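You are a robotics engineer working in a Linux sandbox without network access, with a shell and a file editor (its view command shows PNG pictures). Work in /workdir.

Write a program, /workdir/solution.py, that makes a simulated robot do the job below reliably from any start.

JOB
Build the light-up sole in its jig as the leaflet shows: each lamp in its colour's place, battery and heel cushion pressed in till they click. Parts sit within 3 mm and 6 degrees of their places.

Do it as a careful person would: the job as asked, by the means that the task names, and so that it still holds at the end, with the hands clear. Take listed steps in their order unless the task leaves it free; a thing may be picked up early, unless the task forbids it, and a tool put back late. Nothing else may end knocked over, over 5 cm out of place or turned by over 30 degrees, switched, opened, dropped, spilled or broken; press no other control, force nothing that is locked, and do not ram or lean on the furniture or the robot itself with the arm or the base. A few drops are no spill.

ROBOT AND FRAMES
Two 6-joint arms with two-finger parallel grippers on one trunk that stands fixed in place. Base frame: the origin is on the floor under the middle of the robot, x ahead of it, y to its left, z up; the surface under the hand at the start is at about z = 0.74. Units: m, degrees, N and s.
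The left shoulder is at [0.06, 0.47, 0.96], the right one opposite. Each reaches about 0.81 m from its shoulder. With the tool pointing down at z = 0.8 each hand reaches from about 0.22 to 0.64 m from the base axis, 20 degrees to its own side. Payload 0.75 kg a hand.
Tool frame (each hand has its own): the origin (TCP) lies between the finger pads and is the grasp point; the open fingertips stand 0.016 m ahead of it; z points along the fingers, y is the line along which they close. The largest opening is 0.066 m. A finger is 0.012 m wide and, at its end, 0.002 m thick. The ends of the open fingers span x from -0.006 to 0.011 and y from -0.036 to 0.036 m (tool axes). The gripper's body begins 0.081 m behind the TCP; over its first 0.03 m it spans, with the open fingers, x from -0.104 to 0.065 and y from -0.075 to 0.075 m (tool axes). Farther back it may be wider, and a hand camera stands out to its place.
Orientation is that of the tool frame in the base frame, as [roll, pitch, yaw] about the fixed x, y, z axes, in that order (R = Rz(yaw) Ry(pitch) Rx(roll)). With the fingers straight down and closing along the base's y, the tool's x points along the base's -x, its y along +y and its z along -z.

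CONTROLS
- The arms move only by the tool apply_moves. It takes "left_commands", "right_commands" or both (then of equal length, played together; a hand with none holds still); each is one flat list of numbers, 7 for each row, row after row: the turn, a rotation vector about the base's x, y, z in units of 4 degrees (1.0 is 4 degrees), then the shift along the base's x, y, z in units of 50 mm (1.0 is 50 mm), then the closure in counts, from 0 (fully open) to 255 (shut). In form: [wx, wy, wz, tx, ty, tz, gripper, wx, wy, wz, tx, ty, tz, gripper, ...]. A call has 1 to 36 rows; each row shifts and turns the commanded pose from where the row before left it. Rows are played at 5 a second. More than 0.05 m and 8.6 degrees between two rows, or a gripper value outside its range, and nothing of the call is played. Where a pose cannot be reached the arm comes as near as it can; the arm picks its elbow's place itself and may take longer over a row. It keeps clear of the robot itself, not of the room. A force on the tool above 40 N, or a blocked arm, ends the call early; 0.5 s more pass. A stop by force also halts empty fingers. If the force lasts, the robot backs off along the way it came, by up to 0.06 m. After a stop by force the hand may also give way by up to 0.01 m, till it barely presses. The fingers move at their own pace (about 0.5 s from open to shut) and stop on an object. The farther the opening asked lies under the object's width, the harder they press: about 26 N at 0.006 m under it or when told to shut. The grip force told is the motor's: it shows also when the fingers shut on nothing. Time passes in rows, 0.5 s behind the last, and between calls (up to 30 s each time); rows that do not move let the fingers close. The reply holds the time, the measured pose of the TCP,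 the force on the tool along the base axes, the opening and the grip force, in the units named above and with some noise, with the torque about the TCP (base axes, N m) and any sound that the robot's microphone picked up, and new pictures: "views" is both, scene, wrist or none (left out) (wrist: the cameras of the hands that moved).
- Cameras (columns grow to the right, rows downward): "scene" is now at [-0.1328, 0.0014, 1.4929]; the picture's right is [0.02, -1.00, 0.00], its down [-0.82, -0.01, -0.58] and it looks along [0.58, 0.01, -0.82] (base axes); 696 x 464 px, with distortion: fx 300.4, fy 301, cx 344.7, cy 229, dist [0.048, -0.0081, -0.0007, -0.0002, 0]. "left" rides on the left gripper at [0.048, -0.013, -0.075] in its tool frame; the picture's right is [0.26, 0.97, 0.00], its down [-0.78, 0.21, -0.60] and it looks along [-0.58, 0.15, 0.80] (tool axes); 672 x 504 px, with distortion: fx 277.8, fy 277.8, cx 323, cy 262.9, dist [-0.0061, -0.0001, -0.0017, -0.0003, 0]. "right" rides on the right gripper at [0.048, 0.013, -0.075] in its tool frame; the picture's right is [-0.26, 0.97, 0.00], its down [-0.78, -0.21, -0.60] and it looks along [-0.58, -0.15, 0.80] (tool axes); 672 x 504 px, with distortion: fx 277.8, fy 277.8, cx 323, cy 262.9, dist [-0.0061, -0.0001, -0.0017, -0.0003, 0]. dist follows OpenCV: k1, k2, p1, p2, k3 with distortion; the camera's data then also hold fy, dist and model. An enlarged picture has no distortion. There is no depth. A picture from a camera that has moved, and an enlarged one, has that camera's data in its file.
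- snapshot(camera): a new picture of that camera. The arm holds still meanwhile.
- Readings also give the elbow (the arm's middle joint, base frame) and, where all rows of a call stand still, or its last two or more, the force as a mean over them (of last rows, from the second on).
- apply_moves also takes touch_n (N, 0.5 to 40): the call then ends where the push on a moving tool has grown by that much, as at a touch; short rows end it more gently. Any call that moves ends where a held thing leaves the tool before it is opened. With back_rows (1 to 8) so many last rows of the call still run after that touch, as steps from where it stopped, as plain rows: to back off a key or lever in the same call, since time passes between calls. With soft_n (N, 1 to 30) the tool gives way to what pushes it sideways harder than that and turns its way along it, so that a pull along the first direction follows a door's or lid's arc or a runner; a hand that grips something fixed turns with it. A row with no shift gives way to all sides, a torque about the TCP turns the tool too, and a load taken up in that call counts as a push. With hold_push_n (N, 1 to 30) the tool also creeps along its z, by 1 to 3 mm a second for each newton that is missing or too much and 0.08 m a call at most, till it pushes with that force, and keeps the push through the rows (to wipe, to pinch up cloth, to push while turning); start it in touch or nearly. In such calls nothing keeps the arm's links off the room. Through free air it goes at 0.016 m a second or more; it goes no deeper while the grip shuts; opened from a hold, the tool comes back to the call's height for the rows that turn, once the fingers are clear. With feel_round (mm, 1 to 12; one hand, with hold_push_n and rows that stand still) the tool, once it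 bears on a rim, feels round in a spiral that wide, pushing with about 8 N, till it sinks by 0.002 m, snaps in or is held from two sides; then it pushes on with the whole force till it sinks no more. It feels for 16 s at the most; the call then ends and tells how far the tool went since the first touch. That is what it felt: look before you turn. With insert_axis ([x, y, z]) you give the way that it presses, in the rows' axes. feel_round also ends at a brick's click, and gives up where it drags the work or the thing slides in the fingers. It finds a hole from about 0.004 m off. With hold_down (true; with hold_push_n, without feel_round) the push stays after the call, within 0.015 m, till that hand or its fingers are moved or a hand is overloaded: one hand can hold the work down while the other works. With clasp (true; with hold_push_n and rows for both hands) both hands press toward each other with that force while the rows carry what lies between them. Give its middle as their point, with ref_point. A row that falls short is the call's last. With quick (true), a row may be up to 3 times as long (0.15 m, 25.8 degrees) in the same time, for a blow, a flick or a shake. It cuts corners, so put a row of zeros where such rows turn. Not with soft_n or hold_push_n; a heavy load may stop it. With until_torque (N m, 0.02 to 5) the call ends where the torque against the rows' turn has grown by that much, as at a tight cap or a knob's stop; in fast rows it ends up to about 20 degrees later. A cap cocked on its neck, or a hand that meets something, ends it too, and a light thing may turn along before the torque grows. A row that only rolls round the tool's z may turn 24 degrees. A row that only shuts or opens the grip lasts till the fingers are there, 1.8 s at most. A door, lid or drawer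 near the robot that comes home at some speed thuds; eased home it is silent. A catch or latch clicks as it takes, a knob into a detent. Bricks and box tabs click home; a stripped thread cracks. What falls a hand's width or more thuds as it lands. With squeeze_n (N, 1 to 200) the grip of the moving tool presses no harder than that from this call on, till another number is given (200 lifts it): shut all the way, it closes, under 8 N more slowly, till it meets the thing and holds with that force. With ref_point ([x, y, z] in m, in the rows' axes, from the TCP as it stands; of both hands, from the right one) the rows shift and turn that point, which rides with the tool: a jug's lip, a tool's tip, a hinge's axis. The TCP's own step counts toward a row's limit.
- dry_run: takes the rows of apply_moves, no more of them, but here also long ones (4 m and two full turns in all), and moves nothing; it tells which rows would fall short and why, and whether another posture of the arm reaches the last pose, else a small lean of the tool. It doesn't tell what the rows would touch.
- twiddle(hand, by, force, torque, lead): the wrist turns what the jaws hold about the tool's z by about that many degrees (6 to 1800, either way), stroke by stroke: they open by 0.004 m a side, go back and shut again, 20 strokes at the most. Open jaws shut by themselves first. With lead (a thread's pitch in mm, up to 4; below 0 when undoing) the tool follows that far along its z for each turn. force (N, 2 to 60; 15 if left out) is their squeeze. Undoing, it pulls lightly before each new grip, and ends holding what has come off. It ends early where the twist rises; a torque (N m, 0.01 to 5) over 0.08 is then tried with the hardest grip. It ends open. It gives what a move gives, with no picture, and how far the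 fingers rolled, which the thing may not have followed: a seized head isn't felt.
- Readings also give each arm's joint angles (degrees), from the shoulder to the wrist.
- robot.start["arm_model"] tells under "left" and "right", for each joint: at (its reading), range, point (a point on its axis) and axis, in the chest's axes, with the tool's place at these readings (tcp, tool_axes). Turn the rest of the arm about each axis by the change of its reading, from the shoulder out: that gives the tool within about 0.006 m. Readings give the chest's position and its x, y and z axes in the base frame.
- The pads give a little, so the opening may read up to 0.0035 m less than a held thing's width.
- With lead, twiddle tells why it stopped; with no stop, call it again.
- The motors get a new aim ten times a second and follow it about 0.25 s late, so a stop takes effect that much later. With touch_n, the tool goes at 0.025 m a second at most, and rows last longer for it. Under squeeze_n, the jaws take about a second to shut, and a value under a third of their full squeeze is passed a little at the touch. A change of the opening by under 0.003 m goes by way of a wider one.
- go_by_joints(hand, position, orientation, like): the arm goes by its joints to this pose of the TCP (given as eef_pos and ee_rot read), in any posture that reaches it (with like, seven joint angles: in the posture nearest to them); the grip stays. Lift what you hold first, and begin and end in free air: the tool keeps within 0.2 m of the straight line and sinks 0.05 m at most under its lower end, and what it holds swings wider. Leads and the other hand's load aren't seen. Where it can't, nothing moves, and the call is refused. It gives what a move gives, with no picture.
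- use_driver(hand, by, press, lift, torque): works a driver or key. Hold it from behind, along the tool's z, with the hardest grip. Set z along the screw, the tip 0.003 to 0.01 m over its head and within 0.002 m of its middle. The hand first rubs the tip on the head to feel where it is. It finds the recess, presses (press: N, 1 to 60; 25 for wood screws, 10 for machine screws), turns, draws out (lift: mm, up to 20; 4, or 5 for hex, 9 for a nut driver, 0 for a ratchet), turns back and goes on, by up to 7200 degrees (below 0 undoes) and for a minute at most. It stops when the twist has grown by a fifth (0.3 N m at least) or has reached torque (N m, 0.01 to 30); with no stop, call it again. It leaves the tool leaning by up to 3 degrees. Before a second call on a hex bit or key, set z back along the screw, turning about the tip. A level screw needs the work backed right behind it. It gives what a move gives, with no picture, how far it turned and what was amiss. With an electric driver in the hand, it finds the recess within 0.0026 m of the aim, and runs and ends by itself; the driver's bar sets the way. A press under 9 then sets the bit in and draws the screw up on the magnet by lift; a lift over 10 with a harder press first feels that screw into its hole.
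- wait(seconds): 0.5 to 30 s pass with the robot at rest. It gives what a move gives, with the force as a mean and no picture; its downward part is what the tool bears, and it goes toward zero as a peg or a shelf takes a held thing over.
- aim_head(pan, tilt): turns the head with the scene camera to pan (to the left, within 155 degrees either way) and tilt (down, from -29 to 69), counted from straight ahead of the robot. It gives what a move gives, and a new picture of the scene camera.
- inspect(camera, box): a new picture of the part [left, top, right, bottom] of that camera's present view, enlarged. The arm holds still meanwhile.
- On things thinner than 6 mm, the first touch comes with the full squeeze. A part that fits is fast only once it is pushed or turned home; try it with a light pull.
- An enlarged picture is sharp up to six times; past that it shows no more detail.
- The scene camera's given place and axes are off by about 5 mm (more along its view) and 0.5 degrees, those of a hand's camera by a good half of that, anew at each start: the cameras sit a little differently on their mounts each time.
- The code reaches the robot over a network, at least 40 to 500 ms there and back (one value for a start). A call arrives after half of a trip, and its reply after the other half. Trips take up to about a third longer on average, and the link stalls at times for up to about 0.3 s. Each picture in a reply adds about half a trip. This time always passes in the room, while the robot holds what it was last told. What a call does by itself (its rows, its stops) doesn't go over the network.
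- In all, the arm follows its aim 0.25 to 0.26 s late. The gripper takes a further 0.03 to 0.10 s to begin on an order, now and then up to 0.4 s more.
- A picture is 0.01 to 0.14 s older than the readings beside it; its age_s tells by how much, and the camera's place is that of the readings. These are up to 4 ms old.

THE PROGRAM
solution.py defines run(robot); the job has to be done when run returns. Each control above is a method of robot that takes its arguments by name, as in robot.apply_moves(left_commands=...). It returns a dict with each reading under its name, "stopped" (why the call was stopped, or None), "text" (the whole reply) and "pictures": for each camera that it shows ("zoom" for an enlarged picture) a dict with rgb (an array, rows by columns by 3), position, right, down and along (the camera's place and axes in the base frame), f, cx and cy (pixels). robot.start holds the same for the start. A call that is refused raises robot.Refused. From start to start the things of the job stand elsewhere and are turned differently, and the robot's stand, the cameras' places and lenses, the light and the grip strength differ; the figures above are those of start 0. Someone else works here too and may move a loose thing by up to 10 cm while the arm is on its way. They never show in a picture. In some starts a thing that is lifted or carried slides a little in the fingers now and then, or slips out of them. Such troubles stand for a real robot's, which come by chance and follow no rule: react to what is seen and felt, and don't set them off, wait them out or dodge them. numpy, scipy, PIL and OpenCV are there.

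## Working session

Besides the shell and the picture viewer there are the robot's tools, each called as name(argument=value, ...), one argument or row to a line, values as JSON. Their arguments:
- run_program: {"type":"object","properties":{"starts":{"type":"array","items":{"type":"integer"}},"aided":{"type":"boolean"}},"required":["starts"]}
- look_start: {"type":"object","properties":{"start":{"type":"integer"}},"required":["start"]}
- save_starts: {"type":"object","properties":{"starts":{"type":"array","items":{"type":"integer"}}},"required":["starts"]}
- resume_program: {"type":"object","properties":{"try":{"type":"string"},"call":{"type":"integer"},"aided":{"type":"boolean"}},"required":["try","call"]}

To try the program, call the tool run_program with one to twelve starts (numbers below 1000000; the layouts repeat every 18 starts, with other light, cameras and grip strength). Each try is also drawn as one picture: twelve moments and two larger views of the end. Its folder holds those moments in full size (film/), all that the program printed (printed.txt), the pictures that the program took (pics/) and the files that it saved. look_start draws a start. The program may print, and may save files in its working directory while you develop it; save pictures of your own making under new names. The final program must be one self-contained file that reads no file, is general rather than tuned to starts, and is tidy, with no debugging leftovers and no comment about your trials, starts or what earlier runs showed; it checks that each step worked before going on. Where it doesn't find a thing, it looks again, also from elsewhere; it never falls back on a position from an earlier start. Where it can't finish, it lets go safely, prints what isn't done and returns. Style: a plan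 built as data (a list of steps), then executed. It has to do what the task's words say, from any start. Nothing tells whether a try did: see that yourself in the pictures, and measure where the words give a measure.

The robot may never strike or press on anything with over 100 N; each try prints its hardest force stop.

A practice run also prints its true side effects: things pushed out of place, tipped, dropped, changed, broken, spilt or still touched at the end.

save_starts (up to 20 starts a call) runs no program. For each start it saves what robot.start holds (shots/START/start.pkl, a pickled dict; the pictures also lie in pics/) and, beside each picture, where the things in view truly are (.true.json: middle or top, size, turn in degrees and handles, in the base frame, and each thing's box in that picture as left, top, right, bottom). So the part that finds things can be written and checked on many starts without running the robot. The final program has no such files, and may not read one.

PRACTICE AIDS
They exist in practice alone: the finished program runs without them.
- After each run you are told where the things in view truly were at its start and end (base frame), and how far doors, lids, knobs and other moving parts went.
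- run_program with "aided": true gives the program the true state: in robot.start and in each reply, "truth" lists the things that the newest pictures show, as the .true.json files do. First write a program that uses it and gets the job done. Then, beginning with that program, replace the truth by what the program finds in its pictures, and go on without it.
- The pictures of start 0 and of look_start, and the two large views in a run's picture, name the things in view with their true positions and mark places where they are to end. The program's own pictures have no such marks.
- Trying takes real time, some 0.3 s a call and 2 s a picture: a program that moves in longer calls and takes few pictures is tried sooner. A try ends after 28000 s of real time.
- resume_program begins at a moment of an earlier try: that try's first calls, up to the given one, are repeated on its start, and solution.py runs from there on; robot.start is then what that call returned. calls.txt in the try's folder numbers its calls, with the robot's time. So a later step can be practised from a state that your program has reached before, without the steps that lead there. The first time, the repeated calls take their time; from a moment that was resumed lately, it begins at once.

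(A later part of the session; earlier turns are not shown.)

```bash
cd /workdir; grep -v sighting runs/013_start3/printed.txt | cut -c1-230
```

```text
[22] calibrated [ 0.03 -0.07 -0.04 -0.65  0.    0.15 -7.07  5.51 -1.24  1.14  0.59 -1.61  0.03 -0.04 -0.08] [0.65 0.51 0.55 0.3  0.23 0.14]
[37] calibrated [ 0.07  0.05  0.24  0.3   1.46  1.02  1.93  5.07  1.34  1.94  1.73  4.88 -0.4   0.21  0.14] [0.42 0.19 0.14 0.11 0.08 0.07]
[40] PLAN stiffener left True 1.5 15 tilt 38.0 [ 13.33  36.38 109.33  24.41  68.04  21.54] [ 30.83  63.69  46.88  40.71  55.02 101.52]
[42] loose stiffener 0.65 109 [-0.29 -0.25 -1.28  0.02 -0.    0.42]
[44] over [-1.26  0.69 -0.51 -0.02  0.28  0.21]
[46] at [-0.37  0.31 -0.67  0.07 -0.    0.11]
[47] grip stiffener 15 13.8 25.0
[51] inhand 0.32 35 [-0.33 -0.75 -0.02 -0.19  1.28 -0.61]
[51] sole 1.0 257 [ 0.12 -0.01  0.65 -0.01 -0.29 -0.03]
[56] TRIAL 0 [-0. -0.] pre [-1.73  0.75  7.01] rim [ 1.45 -0.07 10.82] end [ 2.73 -2.    6.18 -0.57 -0.6   0.01] [ 5.4 -3.   2. ]
[58] inhand 0.19 23 [-0.91  0.05 -0.01 -0.21  1.57  1.5 ]
[58] sole 1.0 251 [-0.76  0.67 -0.72  0.03  0.06  0.24]
[63] TRIAL 0 [ 0. -0.] pre [-0.04  1.07  6.5 ] rim [ 1.03 -0.75  6.63] end [ 2.14 -1.89  6.54 -0.55 -0.49  0.09] [ 4.4 -1.9  3.3]
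[65] inhand 0.11 10 [ 0.09 -0.09 -0.32 -0.43 -0.11 -0.14]
[65] sole 1.0 238 [ 0.11 -0.34  0.36 -0.09 -0.03  0.01]
[70] TRIAL 0.5 [0.31 0.39] pre [ 0.96  0.49 10.95] rim [-0.05 -1.15  6.06] end [ 1.68 -2.11  5.89 -0.4  -0.54  0.1 ] [-10.9   5.4   3.3]
[72] inhand 0.05 6 [-0.26  0.03 -0.   -0.   -0.   -0.3 ]
[72] sole 1.0 246 [ 0.38 -0.46 -0.55  0.07  0.01  0.02]
[77] TRIAL 0.5 [ 0.47 -0.16] pre [ 0.96 -2.06 12.05] rim [-0.13 -1.54  5.5 ] end [ 0.04 -1.72  5.19 -0.45  0.1   0.05] [-13.    9.2   6. ]
[79] inhand 0.19 23 [ 0.16  0.04 -0.11 -0.2   0.06  0.55]
[79] sole 1.0 241 [ 0.49 -0.29  0.27  0.07  0.01 -0.07]
[84] TRIAL 1 [-0.38  0.93] pre [ 0.11  2.9  12.39] rim [-0.59  1.32  4.95] end [-0.01 -0.51  3.08 -0.25 -0.18  0.14] [1.  0.  1.7]
[86] inhand 0.27 30 [ 0.55 -1.39  0.16 -0.13 -0.4  -0.35]
[86] sole 1.0 249 [ 0.18  0.12 -0.06 -0.    0.06 -0.19]
[91] TRIAL 1 [-0.89  0.46] pre [-0.41  0.52  5.52] rim [-0.29  0.26  6.86] end [-0.21  0.36  3.47 -0.38 -0.17  0.11] [17.2 -9.3  2.7]
[93] inhand 0.23 27 [-0.57 -2.4   0.34 -0.15  0.56  0.25]
[93] sole 1.0 239 [-0.85 -0.02 -0.01 -0.01 -0.02 -0.19]
[98] TRIAL 1.5 [ 0.7  -1.33] pre [ 1.35 -1.23  9.14] rim [ 0.49 -2.03  4.63] end [ 0.66 -2.45  3.65 -0.12  0.06  0.22] [ 4.6 -3.   0.4]
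[100] inhand 0.29 33 [ 0.65 -0.06 -0.    0.04 -0.45 -1.02]
[100] sole 1.0 249 [ 0.41 -0.14 -0.06  0.01  0.01 -0.19]
[105] TRIAL 1.5 [-1.26  0.81] pre [-0.97  1.37  7.74] rim [-1.    0.85  4.94] end [-0.03  0.3   4.14 -0.31 -0.21  0.16] [-7.8  4.3  0.5]
[107] inhand 0.14 13 [ 0.49 -1.8   0.36 -0.51 -0.27  2.29]
[107] sole 1.0 240 [-0.04  0.14 -0.05 -0.06 -0.05  0.25]
[111] TRIAL 2 [-1.9  -0.61] pre [-2.29 -0.66 10.25] rim [-1.01 -0.38  6.63] end [ 0.25 -1.89  5.07 -0.21 -0.45  0.4 ] [-1.1  0.8  2.5]
[113] inhand 0.21 21 [-0.59  0.6   0.   -0.11  0.51 -2.53]
[113] sole 1.0 267 [-0.71  0.06 -0.    0.03 -0.    0.07]
[118] TRIAL 2.5 [2.46 0.43] pre [1.81 0.98 7.35] rim [1.97 0.45 7.1 ] end [ 3.7  -1.    5.98 -0.79 -0.21  0.21] [14.6 -7.7  4.8]
[120] inhand 0.23 21 [ 0.05  0.22  0.01 -0.02  0.01  0.14]
[120] sole 1.0 244 [ 0.23 -0.19  0.05 -0.09 -0.03  0.04]
["left joints allow a turn about the tool's z of: [270.0, -80.0]", 'the left tool went since the first touch: [-0.0008, 0.0038, -0.0013]'] None
[125] FEEL -1 [ 0.02 -1.  ] pre [ 0.27 -0.89  7.77] rim [-0.54 -1.16  3.76] end [ 1.01  1.17  2.93 -1.95 -2.32 -0.45] [ 9.1 -8.1  7.6]
[128] inhand 0.34 40 [-0.58  1.79  0.18 -0.13 -0.47 -0.03]
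[128] sole 0.99 272 [-0.07  1.3  -0.3   0.02  0.06  0.03]
["left joints allow a turn about the tool's z of: [270.0, -70.0]", 'the left tool went since the first touch: [-0.0006, 0.0035, -0.0013]'] None
[133] FEEL -1.5 [-1.46 -0.35] pre [-1.01  0.17 10.52] rim [-1.07  0.72  6.11] end [ 0.06  1.42  2.57 -1.32 -0.97 -1.63] [-15.5   8.2  10.6]
[136] inhand 0.45 54 [-0.27  2.95 -0.4  -1.56  0.01  0.91]
[136] sole 0.99 251 [ 0.16  0.13  0.09 -0.01 -0.04 -0.49]
[141] STOP stopped in row 10 (left hand): it sank and bears again, or is held from two sides; the commanded pose is now the measured one []
["left joints allow a turn about the tool's z of: [270.0, -70.0]", 'the left tool went since the first touch: [0.0016, 0.0001, -0.005]', 'stopped in row 10 (left hand): it sank and bears again, or is held from two sides; the comma
[141] FEEL -2 [-0.96  1.76] pre [-2.21  2.03  9.05] rim [ 0.75  0.02 13.47] end [ 4.33 -1.84  4.02 -1.7  -1.67 -0.69] [-3.   2.8  1.2]
[144] inhand 0.52 49 [ 0.39  0.08 -0.02 -1.97 -0.3   0.48]
[144] sole 0.99 224 [ 0.05 -0.66  0.15  0.1  -0.04 -0.37]
["left joints allow a turn about the tool's z of: [280.0, -70.0]", 'the left tool went since the first touch: [-0.0001, -0.0004, -0.002]'] None
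[149] FEEL -2.5 [ 0.59 -2.43] pre [-0.63 -1.5   6.57] rim [ 0.69 -3.31  6.61] end [ 5.35 -7.    3.38 -1.94 -1.33  0.61] [-19.2  14.4  14.1]
[152] inhand 0.46 46 [ 0.07  0.15 -2.41 -2.72 -0.66 -0.24]
[152] sole 1.0 264 [ 0.13 -0.09  0.05  0.04  0.02  0.03]
[156] last [-1.62  0.89  2.36 -0.08  0.18  0.25]
[161] PLAN red lamp right True 2.12 14 tilt 43.0 [ 52.53  47.32  88.23 -56.86  52.68 -59.52] [  53.82   63.1    50.63  -33.77   28.29 -133.38]
Traceback (most recent call last):
  File "solution.py", line 1081, in run
    try: _run(_Rec(robot))
         ~~~~^^^^^^^^^^^^^
  File "solution.py", line 1093, in _run
    held = job.pick(part, carry)
  File "solution.py", line 1033, in pick
    pose = self.measure_loose(arm, kind, carry.start)
  File "solution.py", line 1017, in measure_loose
    raise Setback(f'the {kind.name} is no longer where it was')
<run_path>.Setback: the red lamp is no longer where it was
```

```bash
cd /workdir; ls; ls src dev runs; wc -l src/*.py; cat src/10_geometry.py src/20_things.py
```

```text
dev
pics
runs
shots
solution.py
src
start0
dev:
ba_sole.py
build.py
cal.pkl
cal_pnp.py
e1.py
e2.py
e3.py
e4.py
e5.py
e6.py
explib.py
hook.py
lib.py
mont.py
sole_m.npy
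t1.py
t2.py
t3.py
vis0.py
x1.py
x2.py
x3.py

runs:
002_start1
003_start0
004_start1
004_start2
004_start3
004_start4
004_start5
004_start6
005_start0
006_start4
007_start15
008_start1
008_start21
009_start0
010_start0
011_start3
012_start3
013_start3

src:
10_geometry.py
20_things.py
30_arm.py
40_vision.py
50_bench.py
60_planner.py
70_job.py
  119 src/10_geometry.py
   65 src/20_things.py
  287 src/30_arm.py
  276 src/40_vision.py
   96 src/50_bench.py
  122 src/60_planner.py
   80 src/70_job.py
 1045 total
"""Builds the light-up sole in its jig.

The scene camera finds the jig and the loose parts. Each arm first learns its own joint errors by
looking at the outsole. Every step of PLAN then picks a part, measures it in the fingers against the
outsole, sets it in and checks by camera that it sits. Lengths are in mm, angles in degrees, and a
pose is a 4 x 4 matrix.
"""
import itertools
import math
from collections import namedtuple

import cv2
import numpy as np
from numpy.linalg import inv, norm
from scipy.interpolate import CubicSpline
from scipy.ndimage import gaussian_filter1d
from scipy.optimize import least_squares
from scipy.spatial.transform import Rotation


class Setback(Exception):
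    """An attempt went wrong; looking again and trying anew may mend it."""


# ---------------------------------------------------------------------------------------- geometry

def turn(axis, degrees):
    i, j = {'x': (1, 2), 'y': (2, 0), 'z': (0, 1)}[axis]
    pose = np.eye(4)
    pose[i, i] = pose[j, j] = math.cos(math.radians(degrees))
    pose[j, i] = math.sin(math.radians(degrees))
    pose[i, j] = -pose[j, i]
    return pose


def shift(x=0.0, y=0.0, z=0.0):
    pose = np.eye(4)
    pose[:3, 3] = x, y, z
    return pose


def nudge(change):
    """The pose made of a shift (first three numbers) and a rotation vector (last three)."""
    pose = shift(*change[:3])
    pose[:3, :3] = cv2.Rodrigues(np.radians(np.asarray(change[3:], float)))[0]
    return pose


def gap(start, end):
    """The shift and the rotation vector that lead from one pose to another, in the outer axes."""
    twist = Rotation.from_matrix(end[:3, :3] @ start[:3, :3].T).as_rotvec(degrees=True)
    return np.r_[end[:3, 3] - start[:3, 3], twist]


def put(pose, points):
    return np.asarray(points, float) @ pose[:3, :3].T + pose[:3, 3]


def yaw_of(pose):
    return math.degrees(math.atan2(pose[1, 0], pose[0, 0]))


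def lean_of(pose):
    return math.degrees(math.acos(np.clip(pose[2, 2], -1, 1)))


def level(pose, z):
    """The pose set upright at the given height."""
    return shift(pose[0, 3], pose[1, 3], z) @ turn('z', yaw_of(pose))


def wrap(degrees, period=360):
    return (degrees + period / 2) % period - period / 2


def at_height(outline, z):
    return np.c_[outline, np.full(len(outline), float(z))]


def circle(diameter, corners=32):
    angles = np.linspace(0, 2 * np.pi, corners, endpoint=False)
    return diameter / 2 * np.c_[np.cos(angles), np.sin(angles)]


def oblong(length, width, radius):
    """A rectangle whose corners are rounded off in three facets, anticlockwise."""
    angles = np.radians([90 * corner + 30 * facet for corner in range(4) for facet in range(4)])
    sides = np.repeat([(1, 1), (-1, 1), (-1, -1), (1, -1)], 4, axis=0)
    return sides * (length / 2 - radius, width / 2 - radius) + radius * np.c_[np.cos(angles), np.sin(angles)]


def smooth(knots, count=128):
    curve = CubicSpline(np.arange(len(knots) + 1), knots + knots[:1], bc_type='periodic')
    return curve(np.linspace(0, len(knots), count, endpoint=False))


def inset(outline, by):
    ahead = np.roll(outline, -1, axis=0) - np.roll(outline, 1, axis=0)
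    return outline + by * ahead[:, ::-1] * (-1, 1) / norm(ahead, axis=1, keepdims=True)


def block(xs, ys, zs):
    return np.array(list(itertools.product(xs, ys, zs)), float)


def trace(corners, spacing, closed=True):
    """Evenly spaced points along a line of corners, and the line's direction at each."""
    corners = np.vstack([corners, corners[:1]]) if closed else np.asarray(corners, float)
    legs = np.diff(corners, axis=0)
    lengths = np.maximum(norm(legs, axis=1), 1e-9)
    ends = np.cumsum(lengths)
    way = np.arange(spacing / 2, ends[-1], spacing)
    leg = np.searchsorted(ends, way)
    directions = legs[leg] / lengths[leg, None]
    return corners[leg + 1] - directions * (ends[leg] - way)[:, None], directions


def join(edges):
    return tuple(np.vstack(column) for column in zip(*edges))


# ------------------------------------------------------------------------- the things, and the plan

TABLE_Z = 740.0
SOLE_Z = 762.0  # the outsole's top face, which also carries the sole's axes: x to the toe, z up

OUTSOLE = smooth([
    (106.5, 0), (106.8, 8.8), (103.8, 17.9), (96.5, 26.9), (83.9, 35.2), (65.1, 41.4), (40.6, 43.0),
    (15.9, 39.5), (-3.7, 35.3), (-20.3, 33.6), (-38.4, 33.7), (-60.1, 34.0), (-82.3, 31.6), (-96.7, 25.0),
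    (-103.3, 16.6), (-106.3, 8.2), (-107.0, 0), (-106.1, -8.2), (-102.9, -16.5), (-96.1, -24.8),
    (-81.7, -31.4), (-60.3, -34.1), (-39.7, -35.0), (-21.8, -36.7), (-3.7, -39.4), (17.3, -42.3),
    (40.5, -42.8), (61.6, -39.2), (78.5, -33.0), (90.9, -25.4), (99.1, -17.1), (104.0, -8.6)])
HEEL_HOLE = (-71.06, 0.42)
ROUND = 10  # a round part is planned for in turns of this size


class Kind:
    """A sort of part: an upright prism with a bevelled top edge, its origin in the middle of its foot.

    repeat is a turn after which it looks the same. grips lists where the jaws may take
    it, as (place along it, direction of the fingers, width); depth is how far down they reach.
    """

    def __init__(self, name, tint, outline, height, bevel, repeat, grips, depth):
        self.name, self.tint, self.outline, self.height = name, tint, outline, height
        self.repeat, self.grips, self.depth = repeat, grips, depth
        self.top = at_height(inset(outline, bevel), height)
        self.corners = np.vstack([at_height(outline, 0), at_height(outline, height - bevel), self.top])
        self.radius = norm(outline, axis=1).max()

    def alike(self, pose):
        return [pose @ turn('z', yaw) for yaw in range(0, 360, self.repeat)]


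MODULE = Kind('flasher module', 'green', oblong(42, 34, 5), 10, 0.6, 180, [(0, 0, 34), (0, 90, 42)], 5.5)
STIFFENER = Kind('stiffener', 'grey', oblong(58, 15, 3), 14, 0.6, 180, [(0, 0, 15), (0, 90, 58)], 7)
PAD = Kind('forefoot pad', 'yellow', oblong(48, 30, 12), 14, 1, 180, [(0, 0, 30), (0, 90, 48)], 7)
BATTERY = Kind('battery', 'grey', oblong(24, 16, 2), 11, 0.6, 180, [(0, 0, 16), (0, 90, 24)], 5.5)
CUSHION = Kind('heel cushion', 'red', circle(30), 10, 2, ROUND, [(0, 0, 30)], 6)
RED, GREEN, BLUE = (Kind(f'{tint} lamp', tint, circle(14), 15, 2.5, ROUND, [(0, 0, 14)], 8)
                    for tint in ('red', 'green', 'blue'))
MIDSOLE = Kind('midsole', 'grey', inset(OUTSOLE, 5), 17, 1, 360,
               [(along, heading, 60) for along in (-30, -45, -60) for heading in (0, 180)], 11)

# seat: where the part's foot belongs, in the sole's axes. rim: the height of the opening that takes
# it. mouth: that opening's outline in the outsole. click: it is to be pressed in.
Step = namedtuple('Step', 'kind seat rim mouth click', defaults=(0, None, False))
LAMP_MOUTH = circle(14.5)
PLAN = [
    Step(MODULE, (-71.06, 0.42, -6), 0, oblong(42.7, 34.7, 5.4)),
    Step(STIFFENER, (-11.16, -0.55, -6), 0, oblong(58.7, 15.8, 3.4)),
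    Step(PAD, (57.78, 1.46, -6), 0, oblong(48.8, 30.8, 12.4)),
    Step(BATTERY, (-71.06, 0.42, -3), 4, click=True),
    Step(BLUE, (-32.13, 22.61, -6), 0, LAMP_MOUTH),
    Step(RED, (11.83, 27.38, -6), 0, LAMP_MOUTH),
    Step(GREEN, (55.81, 31.67, -6), 0, LAMP_MOUTH),
    Step(RED, (-32.16, -24.61, -6), 0, LAMP_MOUTH),
    Step(GREEN, (11.81, -30.68, -6), 0, LAMP_MOUTH),
    Step(BLUE, (55.78, -29.41, -6), 0, LAMP_MOUTH),
    Step(MIDSOLE, (0, 0, 0), 9),
    Step(CUSHION, (*HEEL_HOLE, 11), 17, click=True),
]

Part = namedtuple('Part', 'kind pose')
```

```bash
cd /workdir; cat src/30_arm.py
```

```text
# ---------------------------------------------------------------------------------------- the arms

UPPER_ARM, FOREARM, HAND, ELBOW_SET = 305.95, 299.86, 199.76, 11.236
JOINT_LOW = np.array([-170, -95, 18, -168, 12, -170])
JOINT_HIGH = np.array([170, 68.3, 165, 168, 120, 170])
FULL_OPENING = 66.0
TIP = np.array([3.5, 0, 16])  # the middle of the fingertips, in the tool's axes
TIP_HALF = 4.8
CARRY_Z = 792.0
ERROR_SPREAD = np.repeat([4, 8, 3, 0.3], [6, 3, 3, 3])


def tool_pointing(heading, tilt):
    """The tool with level jaws, its fingers leaning towards the heading and its camera on top."""
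    return turn('z', heading) @ turn('y', -tilt) @ turn('x', 180)


def finger_section(opening, side, back):
    """The corners of a finger at some way back from its tip."""
    xs = TIP[0] - TIP_HALF - 0.36 * back, TIP[0] + TIP_HALF + 0.28 * back
    ys = side * (opening / 2 + 0.1 * back), side * (opening / 2 + 2.2 + 0.44 * back)
    return block(xs, ys, [TIP[2] - back])


def finger_edges(opening):
    """The outline of the fingertips, as the hand's camera sees it."""
    lines = np.array([[(11.8, 11, -2), (8.6, 3.7, 14.5)], [(7.3, 0, 16), (-0.2, 0, 16)], [(-1.8, 0.15, 14.5), (-8.4, 2, -4)]])
    return join(trace(((line + (0, opening / 2, 0)) * (1, side, 1))[::side], 1.0, closed=False)
                for side in (-1, 1) for line in lines)


def finger_bodies(opening):
    """Convex bodies that hold all that the hand's camera sees of the fingers."""
    bodies = []
    for side in (-1, 1):
        bodies.append(np.vstack([finger_section(opening, side, back) for back in (0, 55)]))
        bodies.append(block((-26, 24), side * (opening / 2 + np.array([6, 60])), (-36, -56)))
    return bodies


GRIPPER_BODY = np.vstack([
    block(np.linspace(-28, 28, 5), np.linspace(-75, 75, 16), [-78]),
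    block((40, 64), (-25, 0, 25), (-70, -100)),
    block((-50, -65, -80, -95), (-25, 0, 25), [-90]),
    block([-106], (-25, 0, 25), (-108, -140))])


def gripper_points(opening):
    backs = (0, 2, 4, 7, 10, 14, 18, 24, 32, 42, 54, 68)
    rings = [finger_section(opening, side, back) for side in (-1, 1) for back in backs]
    return np.vstack(rings + [(ring[:2] + ring[2:]) / 2 for ring in rings] + [GRIPPER_BODY])


class Link:
    """The robot, with its newest readings."""

    def __init__(self, robot):
        self.robot, self.readings = robot, robot.start

    def call(self, control, **arguments):
        reply = getattr(self.robot, control)(**arguments)
        if 'left_eef_pos' in reply:
            self.readings = reply
        return reply


class Arm:
    """One arm: its kinematics, corrected by what its camera has seen, and moves that allow for friction."""

    def __init__(self, link, side):
        self.link, self.side = link, side
        self.sign = -1 if side == 'left' else 1
        self.shoulder = np.array([60, -470 * self.sign, 960.0])
        self.errors = np.zeros(15)  # of the six joints, of the shoulder's place, of the camera's mount
        self.sightings = []  # (joint readings, the camera's true pose)
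        start = link.readings
        self.mount = inv(self.read_pose()) @ camera_pose(start['pictures'][side])
        view, edges = View(start['pictures'][side], self.mount), finger_edges(self.opening)
        fit = fit_edges(view, 1 - np.clip(view.rgb[..., 2] / 160, 0, 1), lambda pose: edges, np.eye(4),
                        (3, 3, 3, 0.1, 0.1, 0.1), 8)
        self.tip_seen = put(inv(self.mount) @ fit.pose, TIP) if fit.share > 0.75 else None
        # How far each joint comes to rest from its aim, after turning down (row 0) or up (row 1).
        self.lag = np.array([[0.17, 2.6, 0.75, 0.2, 0.3, 0.2], [-0.14, 0.15, -0.3, -0.15, -0.1, -0.15]])
        self.joints = self.read_joints()
        self.aim = self.joints.copy()
        self.closure = 0.0
        self.in_step = False  # whether self.aim is just what the robot holds as its aim

    # ---- readings

    def reading(self, name):
        return np.array(self.link.readings[f'{self.side}_{name}'], float)

    @property
    def opening(self):
        return 1000 * float(self.reading('opening'))

    def read_pose(self):
        pose = shift(*1000 * self.reading('eef_pos'))
        pose[:3, :3] = Rotation.from_euler('xyz', self.reading('ee_rot'), degrees=True).as_matrix()
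        return pose

    def read_joints(self):
        """The joint angles, made finer with the help of the tool's pose."""
        joints = np.delete(self.reading('joint angles'), 2)
        weights = np.repeat([1 / 0.1, 1 / 0.04], 3)
        system = np.vstack([self.jacobian(joints) * weights[:, None], np.eye(6) / 0.03])
        misfit = np.r_[gap(self.chain(joints), self.read_pose()) * weights, np.zeros(6)]
        return joints + np.linalg.lstsq(system, misfit, rcond=None)[0]

    # ---- kinematics

    def chain(self, joints):
        waist, shoulder, elbow, roll, pitch, spin = joints
        return (shift(*self.shoulder) @ turn('z', self.sign * waist) @ turn('y', shoulder + ELBOW_SET)
                @ shift(z=UPPER_ARM) @ turn('y', elbow - ELBOW_SET) @ shift(z=FOREARM)
                @ turn('z', self.sign * roll) @ turn('y', pitch) @ shift(z=HAND) @ turn('z', self.sign * spin))

    def jacobian(self, joints):
        here = self.chain(joints)
        return np.array([gap(here, self.chain(joints + step)) for step in np.eye(6) / 100]).T * 100

    def tool(self, joints=None, errors=None):
        """Where the tool truly is at these joint readings."""
        errors = self.errors if errors is None else errors
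        return shift(*errors[6:9]) @ self.chain((self.joints if joints is None else joints) + errors[:6])

    def camera(self, joints=None, errors=None):
        errors = self.errors if errors is None else errors
        return self.tool(joints, errors) @ self.mount @ nudge(errors[9:])

    def solve(self, pose, slack=0.0):
        """The joint readings at which the tool truly has this pose, or None if it is out of reach."""
        x, y, z = pose[:3, 3] - HAND * pose[:3, 2] - self.shoulder - self.errors[6:9]
        reach = math.hypot(x, y, z)
        if not 100 < reach < UPPER_ARM + FOREARM:
            return None
        bend = math.degrees(math.acos((reach ** 2 - UPPER_ARM ** 2 - FOREARM ** 2) / (2 * UPPER_ARM * FOREARM)))
        rise = math.acos((reach ** 2 + UPPER_ARM ** 2 - FOREARM ** 2) / (2 * UPPER_ARM * reach))
        upper, waist = math.degrees(math.atan2(math.hypot(x, y), z) - rise), math.degrees(math.atan2(y, x))
        wrist = (turn('z', waist) @ turn('y', upper + bend)).T @ pose
        roll, spin = np.degrees([math.atan2(wrist[1, 2], wrist[0, 2]), math.atan2(wrist[2, 1], -wrist[2, 0])])
        joints = np.array([self.sign * waist, upper - ELBOW_SET, bend + ELBOW_SET,
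                           self.sign * roll, lean_of(wrist), self.sign * spin]) - self.errors[:6]
        joints[5] = wrap(joints[5])
        give = slack * np.array([1, 0.4, 1, 1, 1, 1])
        return joints if np.all((joints > JOINT_LOW - give) & (joints < JOINT_HIGH + give)) else None

    def must_solve(self, pose):
        joints = self.solve(pose, slack=3.5)
        if joints is None:
            raise Setback(f'the {self.side} arm cannot reach that far')
        return joints

    def calibrate(self):
        """Fits the arm's errors to all sightings of the outsole."""
        def misfit(errors):
            rows = [gap(self.camera(joints, errors), seen) / np.repeat([0.4, 0.15], 3)
                    for joints, seen in self.sightings]
            if self.tip_seen is not None:
                rows.append((put(self.mount @ nudge(errors[9:]), self.tip_seen) - TIP) / 0.2)
            return np.concatenate(rows + [errors / ERROR_SPREAD])

        fit = least_squares(misfit, self.errors, loss='soft_l1', f_scale=2)
        self.errors = fit.x
        return fit.fun[:6 * len(self.sightings)].reshape(-1, 6)

    # ---- moves

    def send(self, aims, **options):
        """Plays joint aims as rows, split up where they lie too far apart."""
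        rows, start = [], self.aim
        for aim in aims:
            change = gap(self.chain(start), self.chain(aim))
            pieces = int(max(norm(change[:3]) / 46, norm(change[3:]) / 8)) + 1
            rows += [start + (aim - start) * (k + 1) / pieces for k in range(pieces)]
            start = aim
        for first in range(0, len(rows), 36):
            commands = []
            for aim in rows[first:first + 36]:
                change = gap(self.chain(self.aim), self.chain(aim))
                commands += [*change[3:] / 4, *change[:3] / 50, self.closure]
                self.aim = aim
            reply = self.link.call('apply_moves', **{f'{self.side}_commands': list(map(float, commands))}, **options)
            self.joints = self.read_joints()
            if reply['stopped']:
                self.aim, self.in_step = self.joints.copy(), False
                break
        return reply

    def follow(self, path, **options):
        """Takes the joints along a path, leading each by its lag, and leaves them free of strain."""
        here, lag, aims = self.joints, self.lag.mean(axis=0), []
        ways = np.zeros(6, int)
        for joints in path:
            moving = np.abs(joints - here) > 0.004
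            ways = np.where(moving, np.sign(joints - here), ways).astype(int)
            lag = np.where(ways == 0, lag, self.lag[(ways > 0).astype(int), range(6)])
            aims.append(joints - lag)
            here = joints
        reply = self.send(aims + [aims[-1]] * 2 + [here - self.lag.mean(axis=0)], **options)
        if reply['stopped']:
            raise Setback(f'the {self.side} arm was stopped: {reply["stopped"]}')
        for joint in np.flatnonzero(ways):
            miss = np.clip(self.joints[joint] - here[joint], -0.6, 0.6)
            self.lag[int(ways[joint] > 0), joint] += miss * (0.8 if joint < 3 else 0.4)
        return reply

    def glide(self, pose, pace=20.0, **options):
        """Moves the tool in a straight line, by at most pace a row."""
        start, goal = self.tool(), self.must_solve(pose)
        change = gap(start, pose)
        rows = int(max(norm(change[:3]) / pace, norm(change[3:]) / 6)) + 1
        path = []
        for share in np.arange(1, rows) / rows:
            between = self.joints + share * (goal - self.joints)
            astray = start[:3, 3] + share * change[:3] - self.tool(between)[:3, 3]
            between[:3] += np.linalg.solve(self.jacobian(between + self.errors[:6])[:3, :3], astray)
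            path.append(between)
        return self.follow(path + [goal], **options)

    def swing(self, start, goal, points):
        """A path by the joints, raised wherever one of the tool's points would dip too low."""
        steps = int((np.abs(goal - start) / (3.5, 3.5, 3.5, 6, 6, 7.5)).max()) + 1
        floor = min(CARRY_Z, *(put(self.tool(joints), points)[:, 2].min() for joints in (start, goal)))
        path = []
        for share in np.arange(1, steps) / steps:
            joints = start + share * (goal - start)
            for _ in range(3):
                lowest = min(put(self.tool(joints), points), key=lambda point: point[2])
                joints[1] -= math.degrees(max(floor - lowest[2], 0) / norm((lowest - self.shoulder)[:2]))
            path.append(joints)
        return path + [goal]

    def travel(self, goal, terrain, load=np.zeros((0, 3))):
        """Goes to these joint angles over the things on the table; load is what the jaws hold."""
        points = np.vstack([gripper_points(self.opening), load])
        drawn_in = [np.array([joints[0], 5, 100, 0, 65, joints[5]]) for joints in (self.joints, goal)]
        for stops in ([self.joints, goal], [self.joints, *drawn_in, goal]):
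            path = [joints for leg in zip(stops, stops[1:]) for joints in self.swing(*leg, points)]
            if all(terrain.clearance(put(self.tool(joints), points), 'roomy') > 0 for joints in path[1:-2]):
                break
        self.follow(path)

    def settle(self, pose, within=0.3, height=1.0, tries=6):
        """Steers the fingertips to where they are at this pose, with as few joints as it takes."""
        for attempt in range(tries + 1):
            tool = self.tool()
            miss = np.r_[put(pose, TIP) - put(tool, TIP), gap(tool, pose)[3:]]
            askew = norm(miss[3:]) > 0.7
            if attempt == tries or (norm(miss[:2]) < within and abs(miss[2]) < height and not askew):
                return miss
            goal = self.must_solve(pose if askew else shift(*miss[:3]) @ tool)
            if not askew:
                slopes = np.array([put(self.tool(self.joints + step), TIP) - put(tool, TIP)
                                   for step in np.eye(6)[:3] / 100]).T * 100
                goal = self.joints + np.r_[np.linalg.solve(slopes, miss[:3]), np.zeros(3)]
            self.follow([goal])

    def set_jaws(self, opening, **options):
        self.closure = float(np.clip(255 * (1 - opening / FULL_OPENING), 0, 255))
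        return self.send([self.aim] * 3, **options)

    def get_in_step(self):
        """Tells the robot an aim outright, so that rows count from a known pose. Needs free air."""
        self.aim = self.joints - self.lag.mean(axis=0)
        pose = self.chain(self.aim)
        self.link.call('go_by_joints', hand=self.side, position=list(pose[:3, 3] / 1000),
                       orientation=list(Rotation.from_matrix(pose[:3, :3]).as_euler('xyz', degrees=True)),
                       like=list(np.insert(self.aim, 2, 0)))
        self.joints, self.in_step = self.read_joints(), True

    # ---- the hand's camera

    def look(self, at=None):
        """A picture from the hand, enlarged on the given points if there are any."""
        picture = self.link.robot.start['pictures'][self.side]
        if at is None:
            picture = self.link.call('snapshot', camera=self.side)['pictures'][self.side]
        else:
            box = View(picture, self.camera()).box_round(at)
            picture = self.link.call('inspect', camera=self.side, box=box)['pictures']['zoom']
        view = View(picture, self.camera())
        view.hide([put(self.tool(), body) for body in finger_bodies(self.opening)])
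        return view
```

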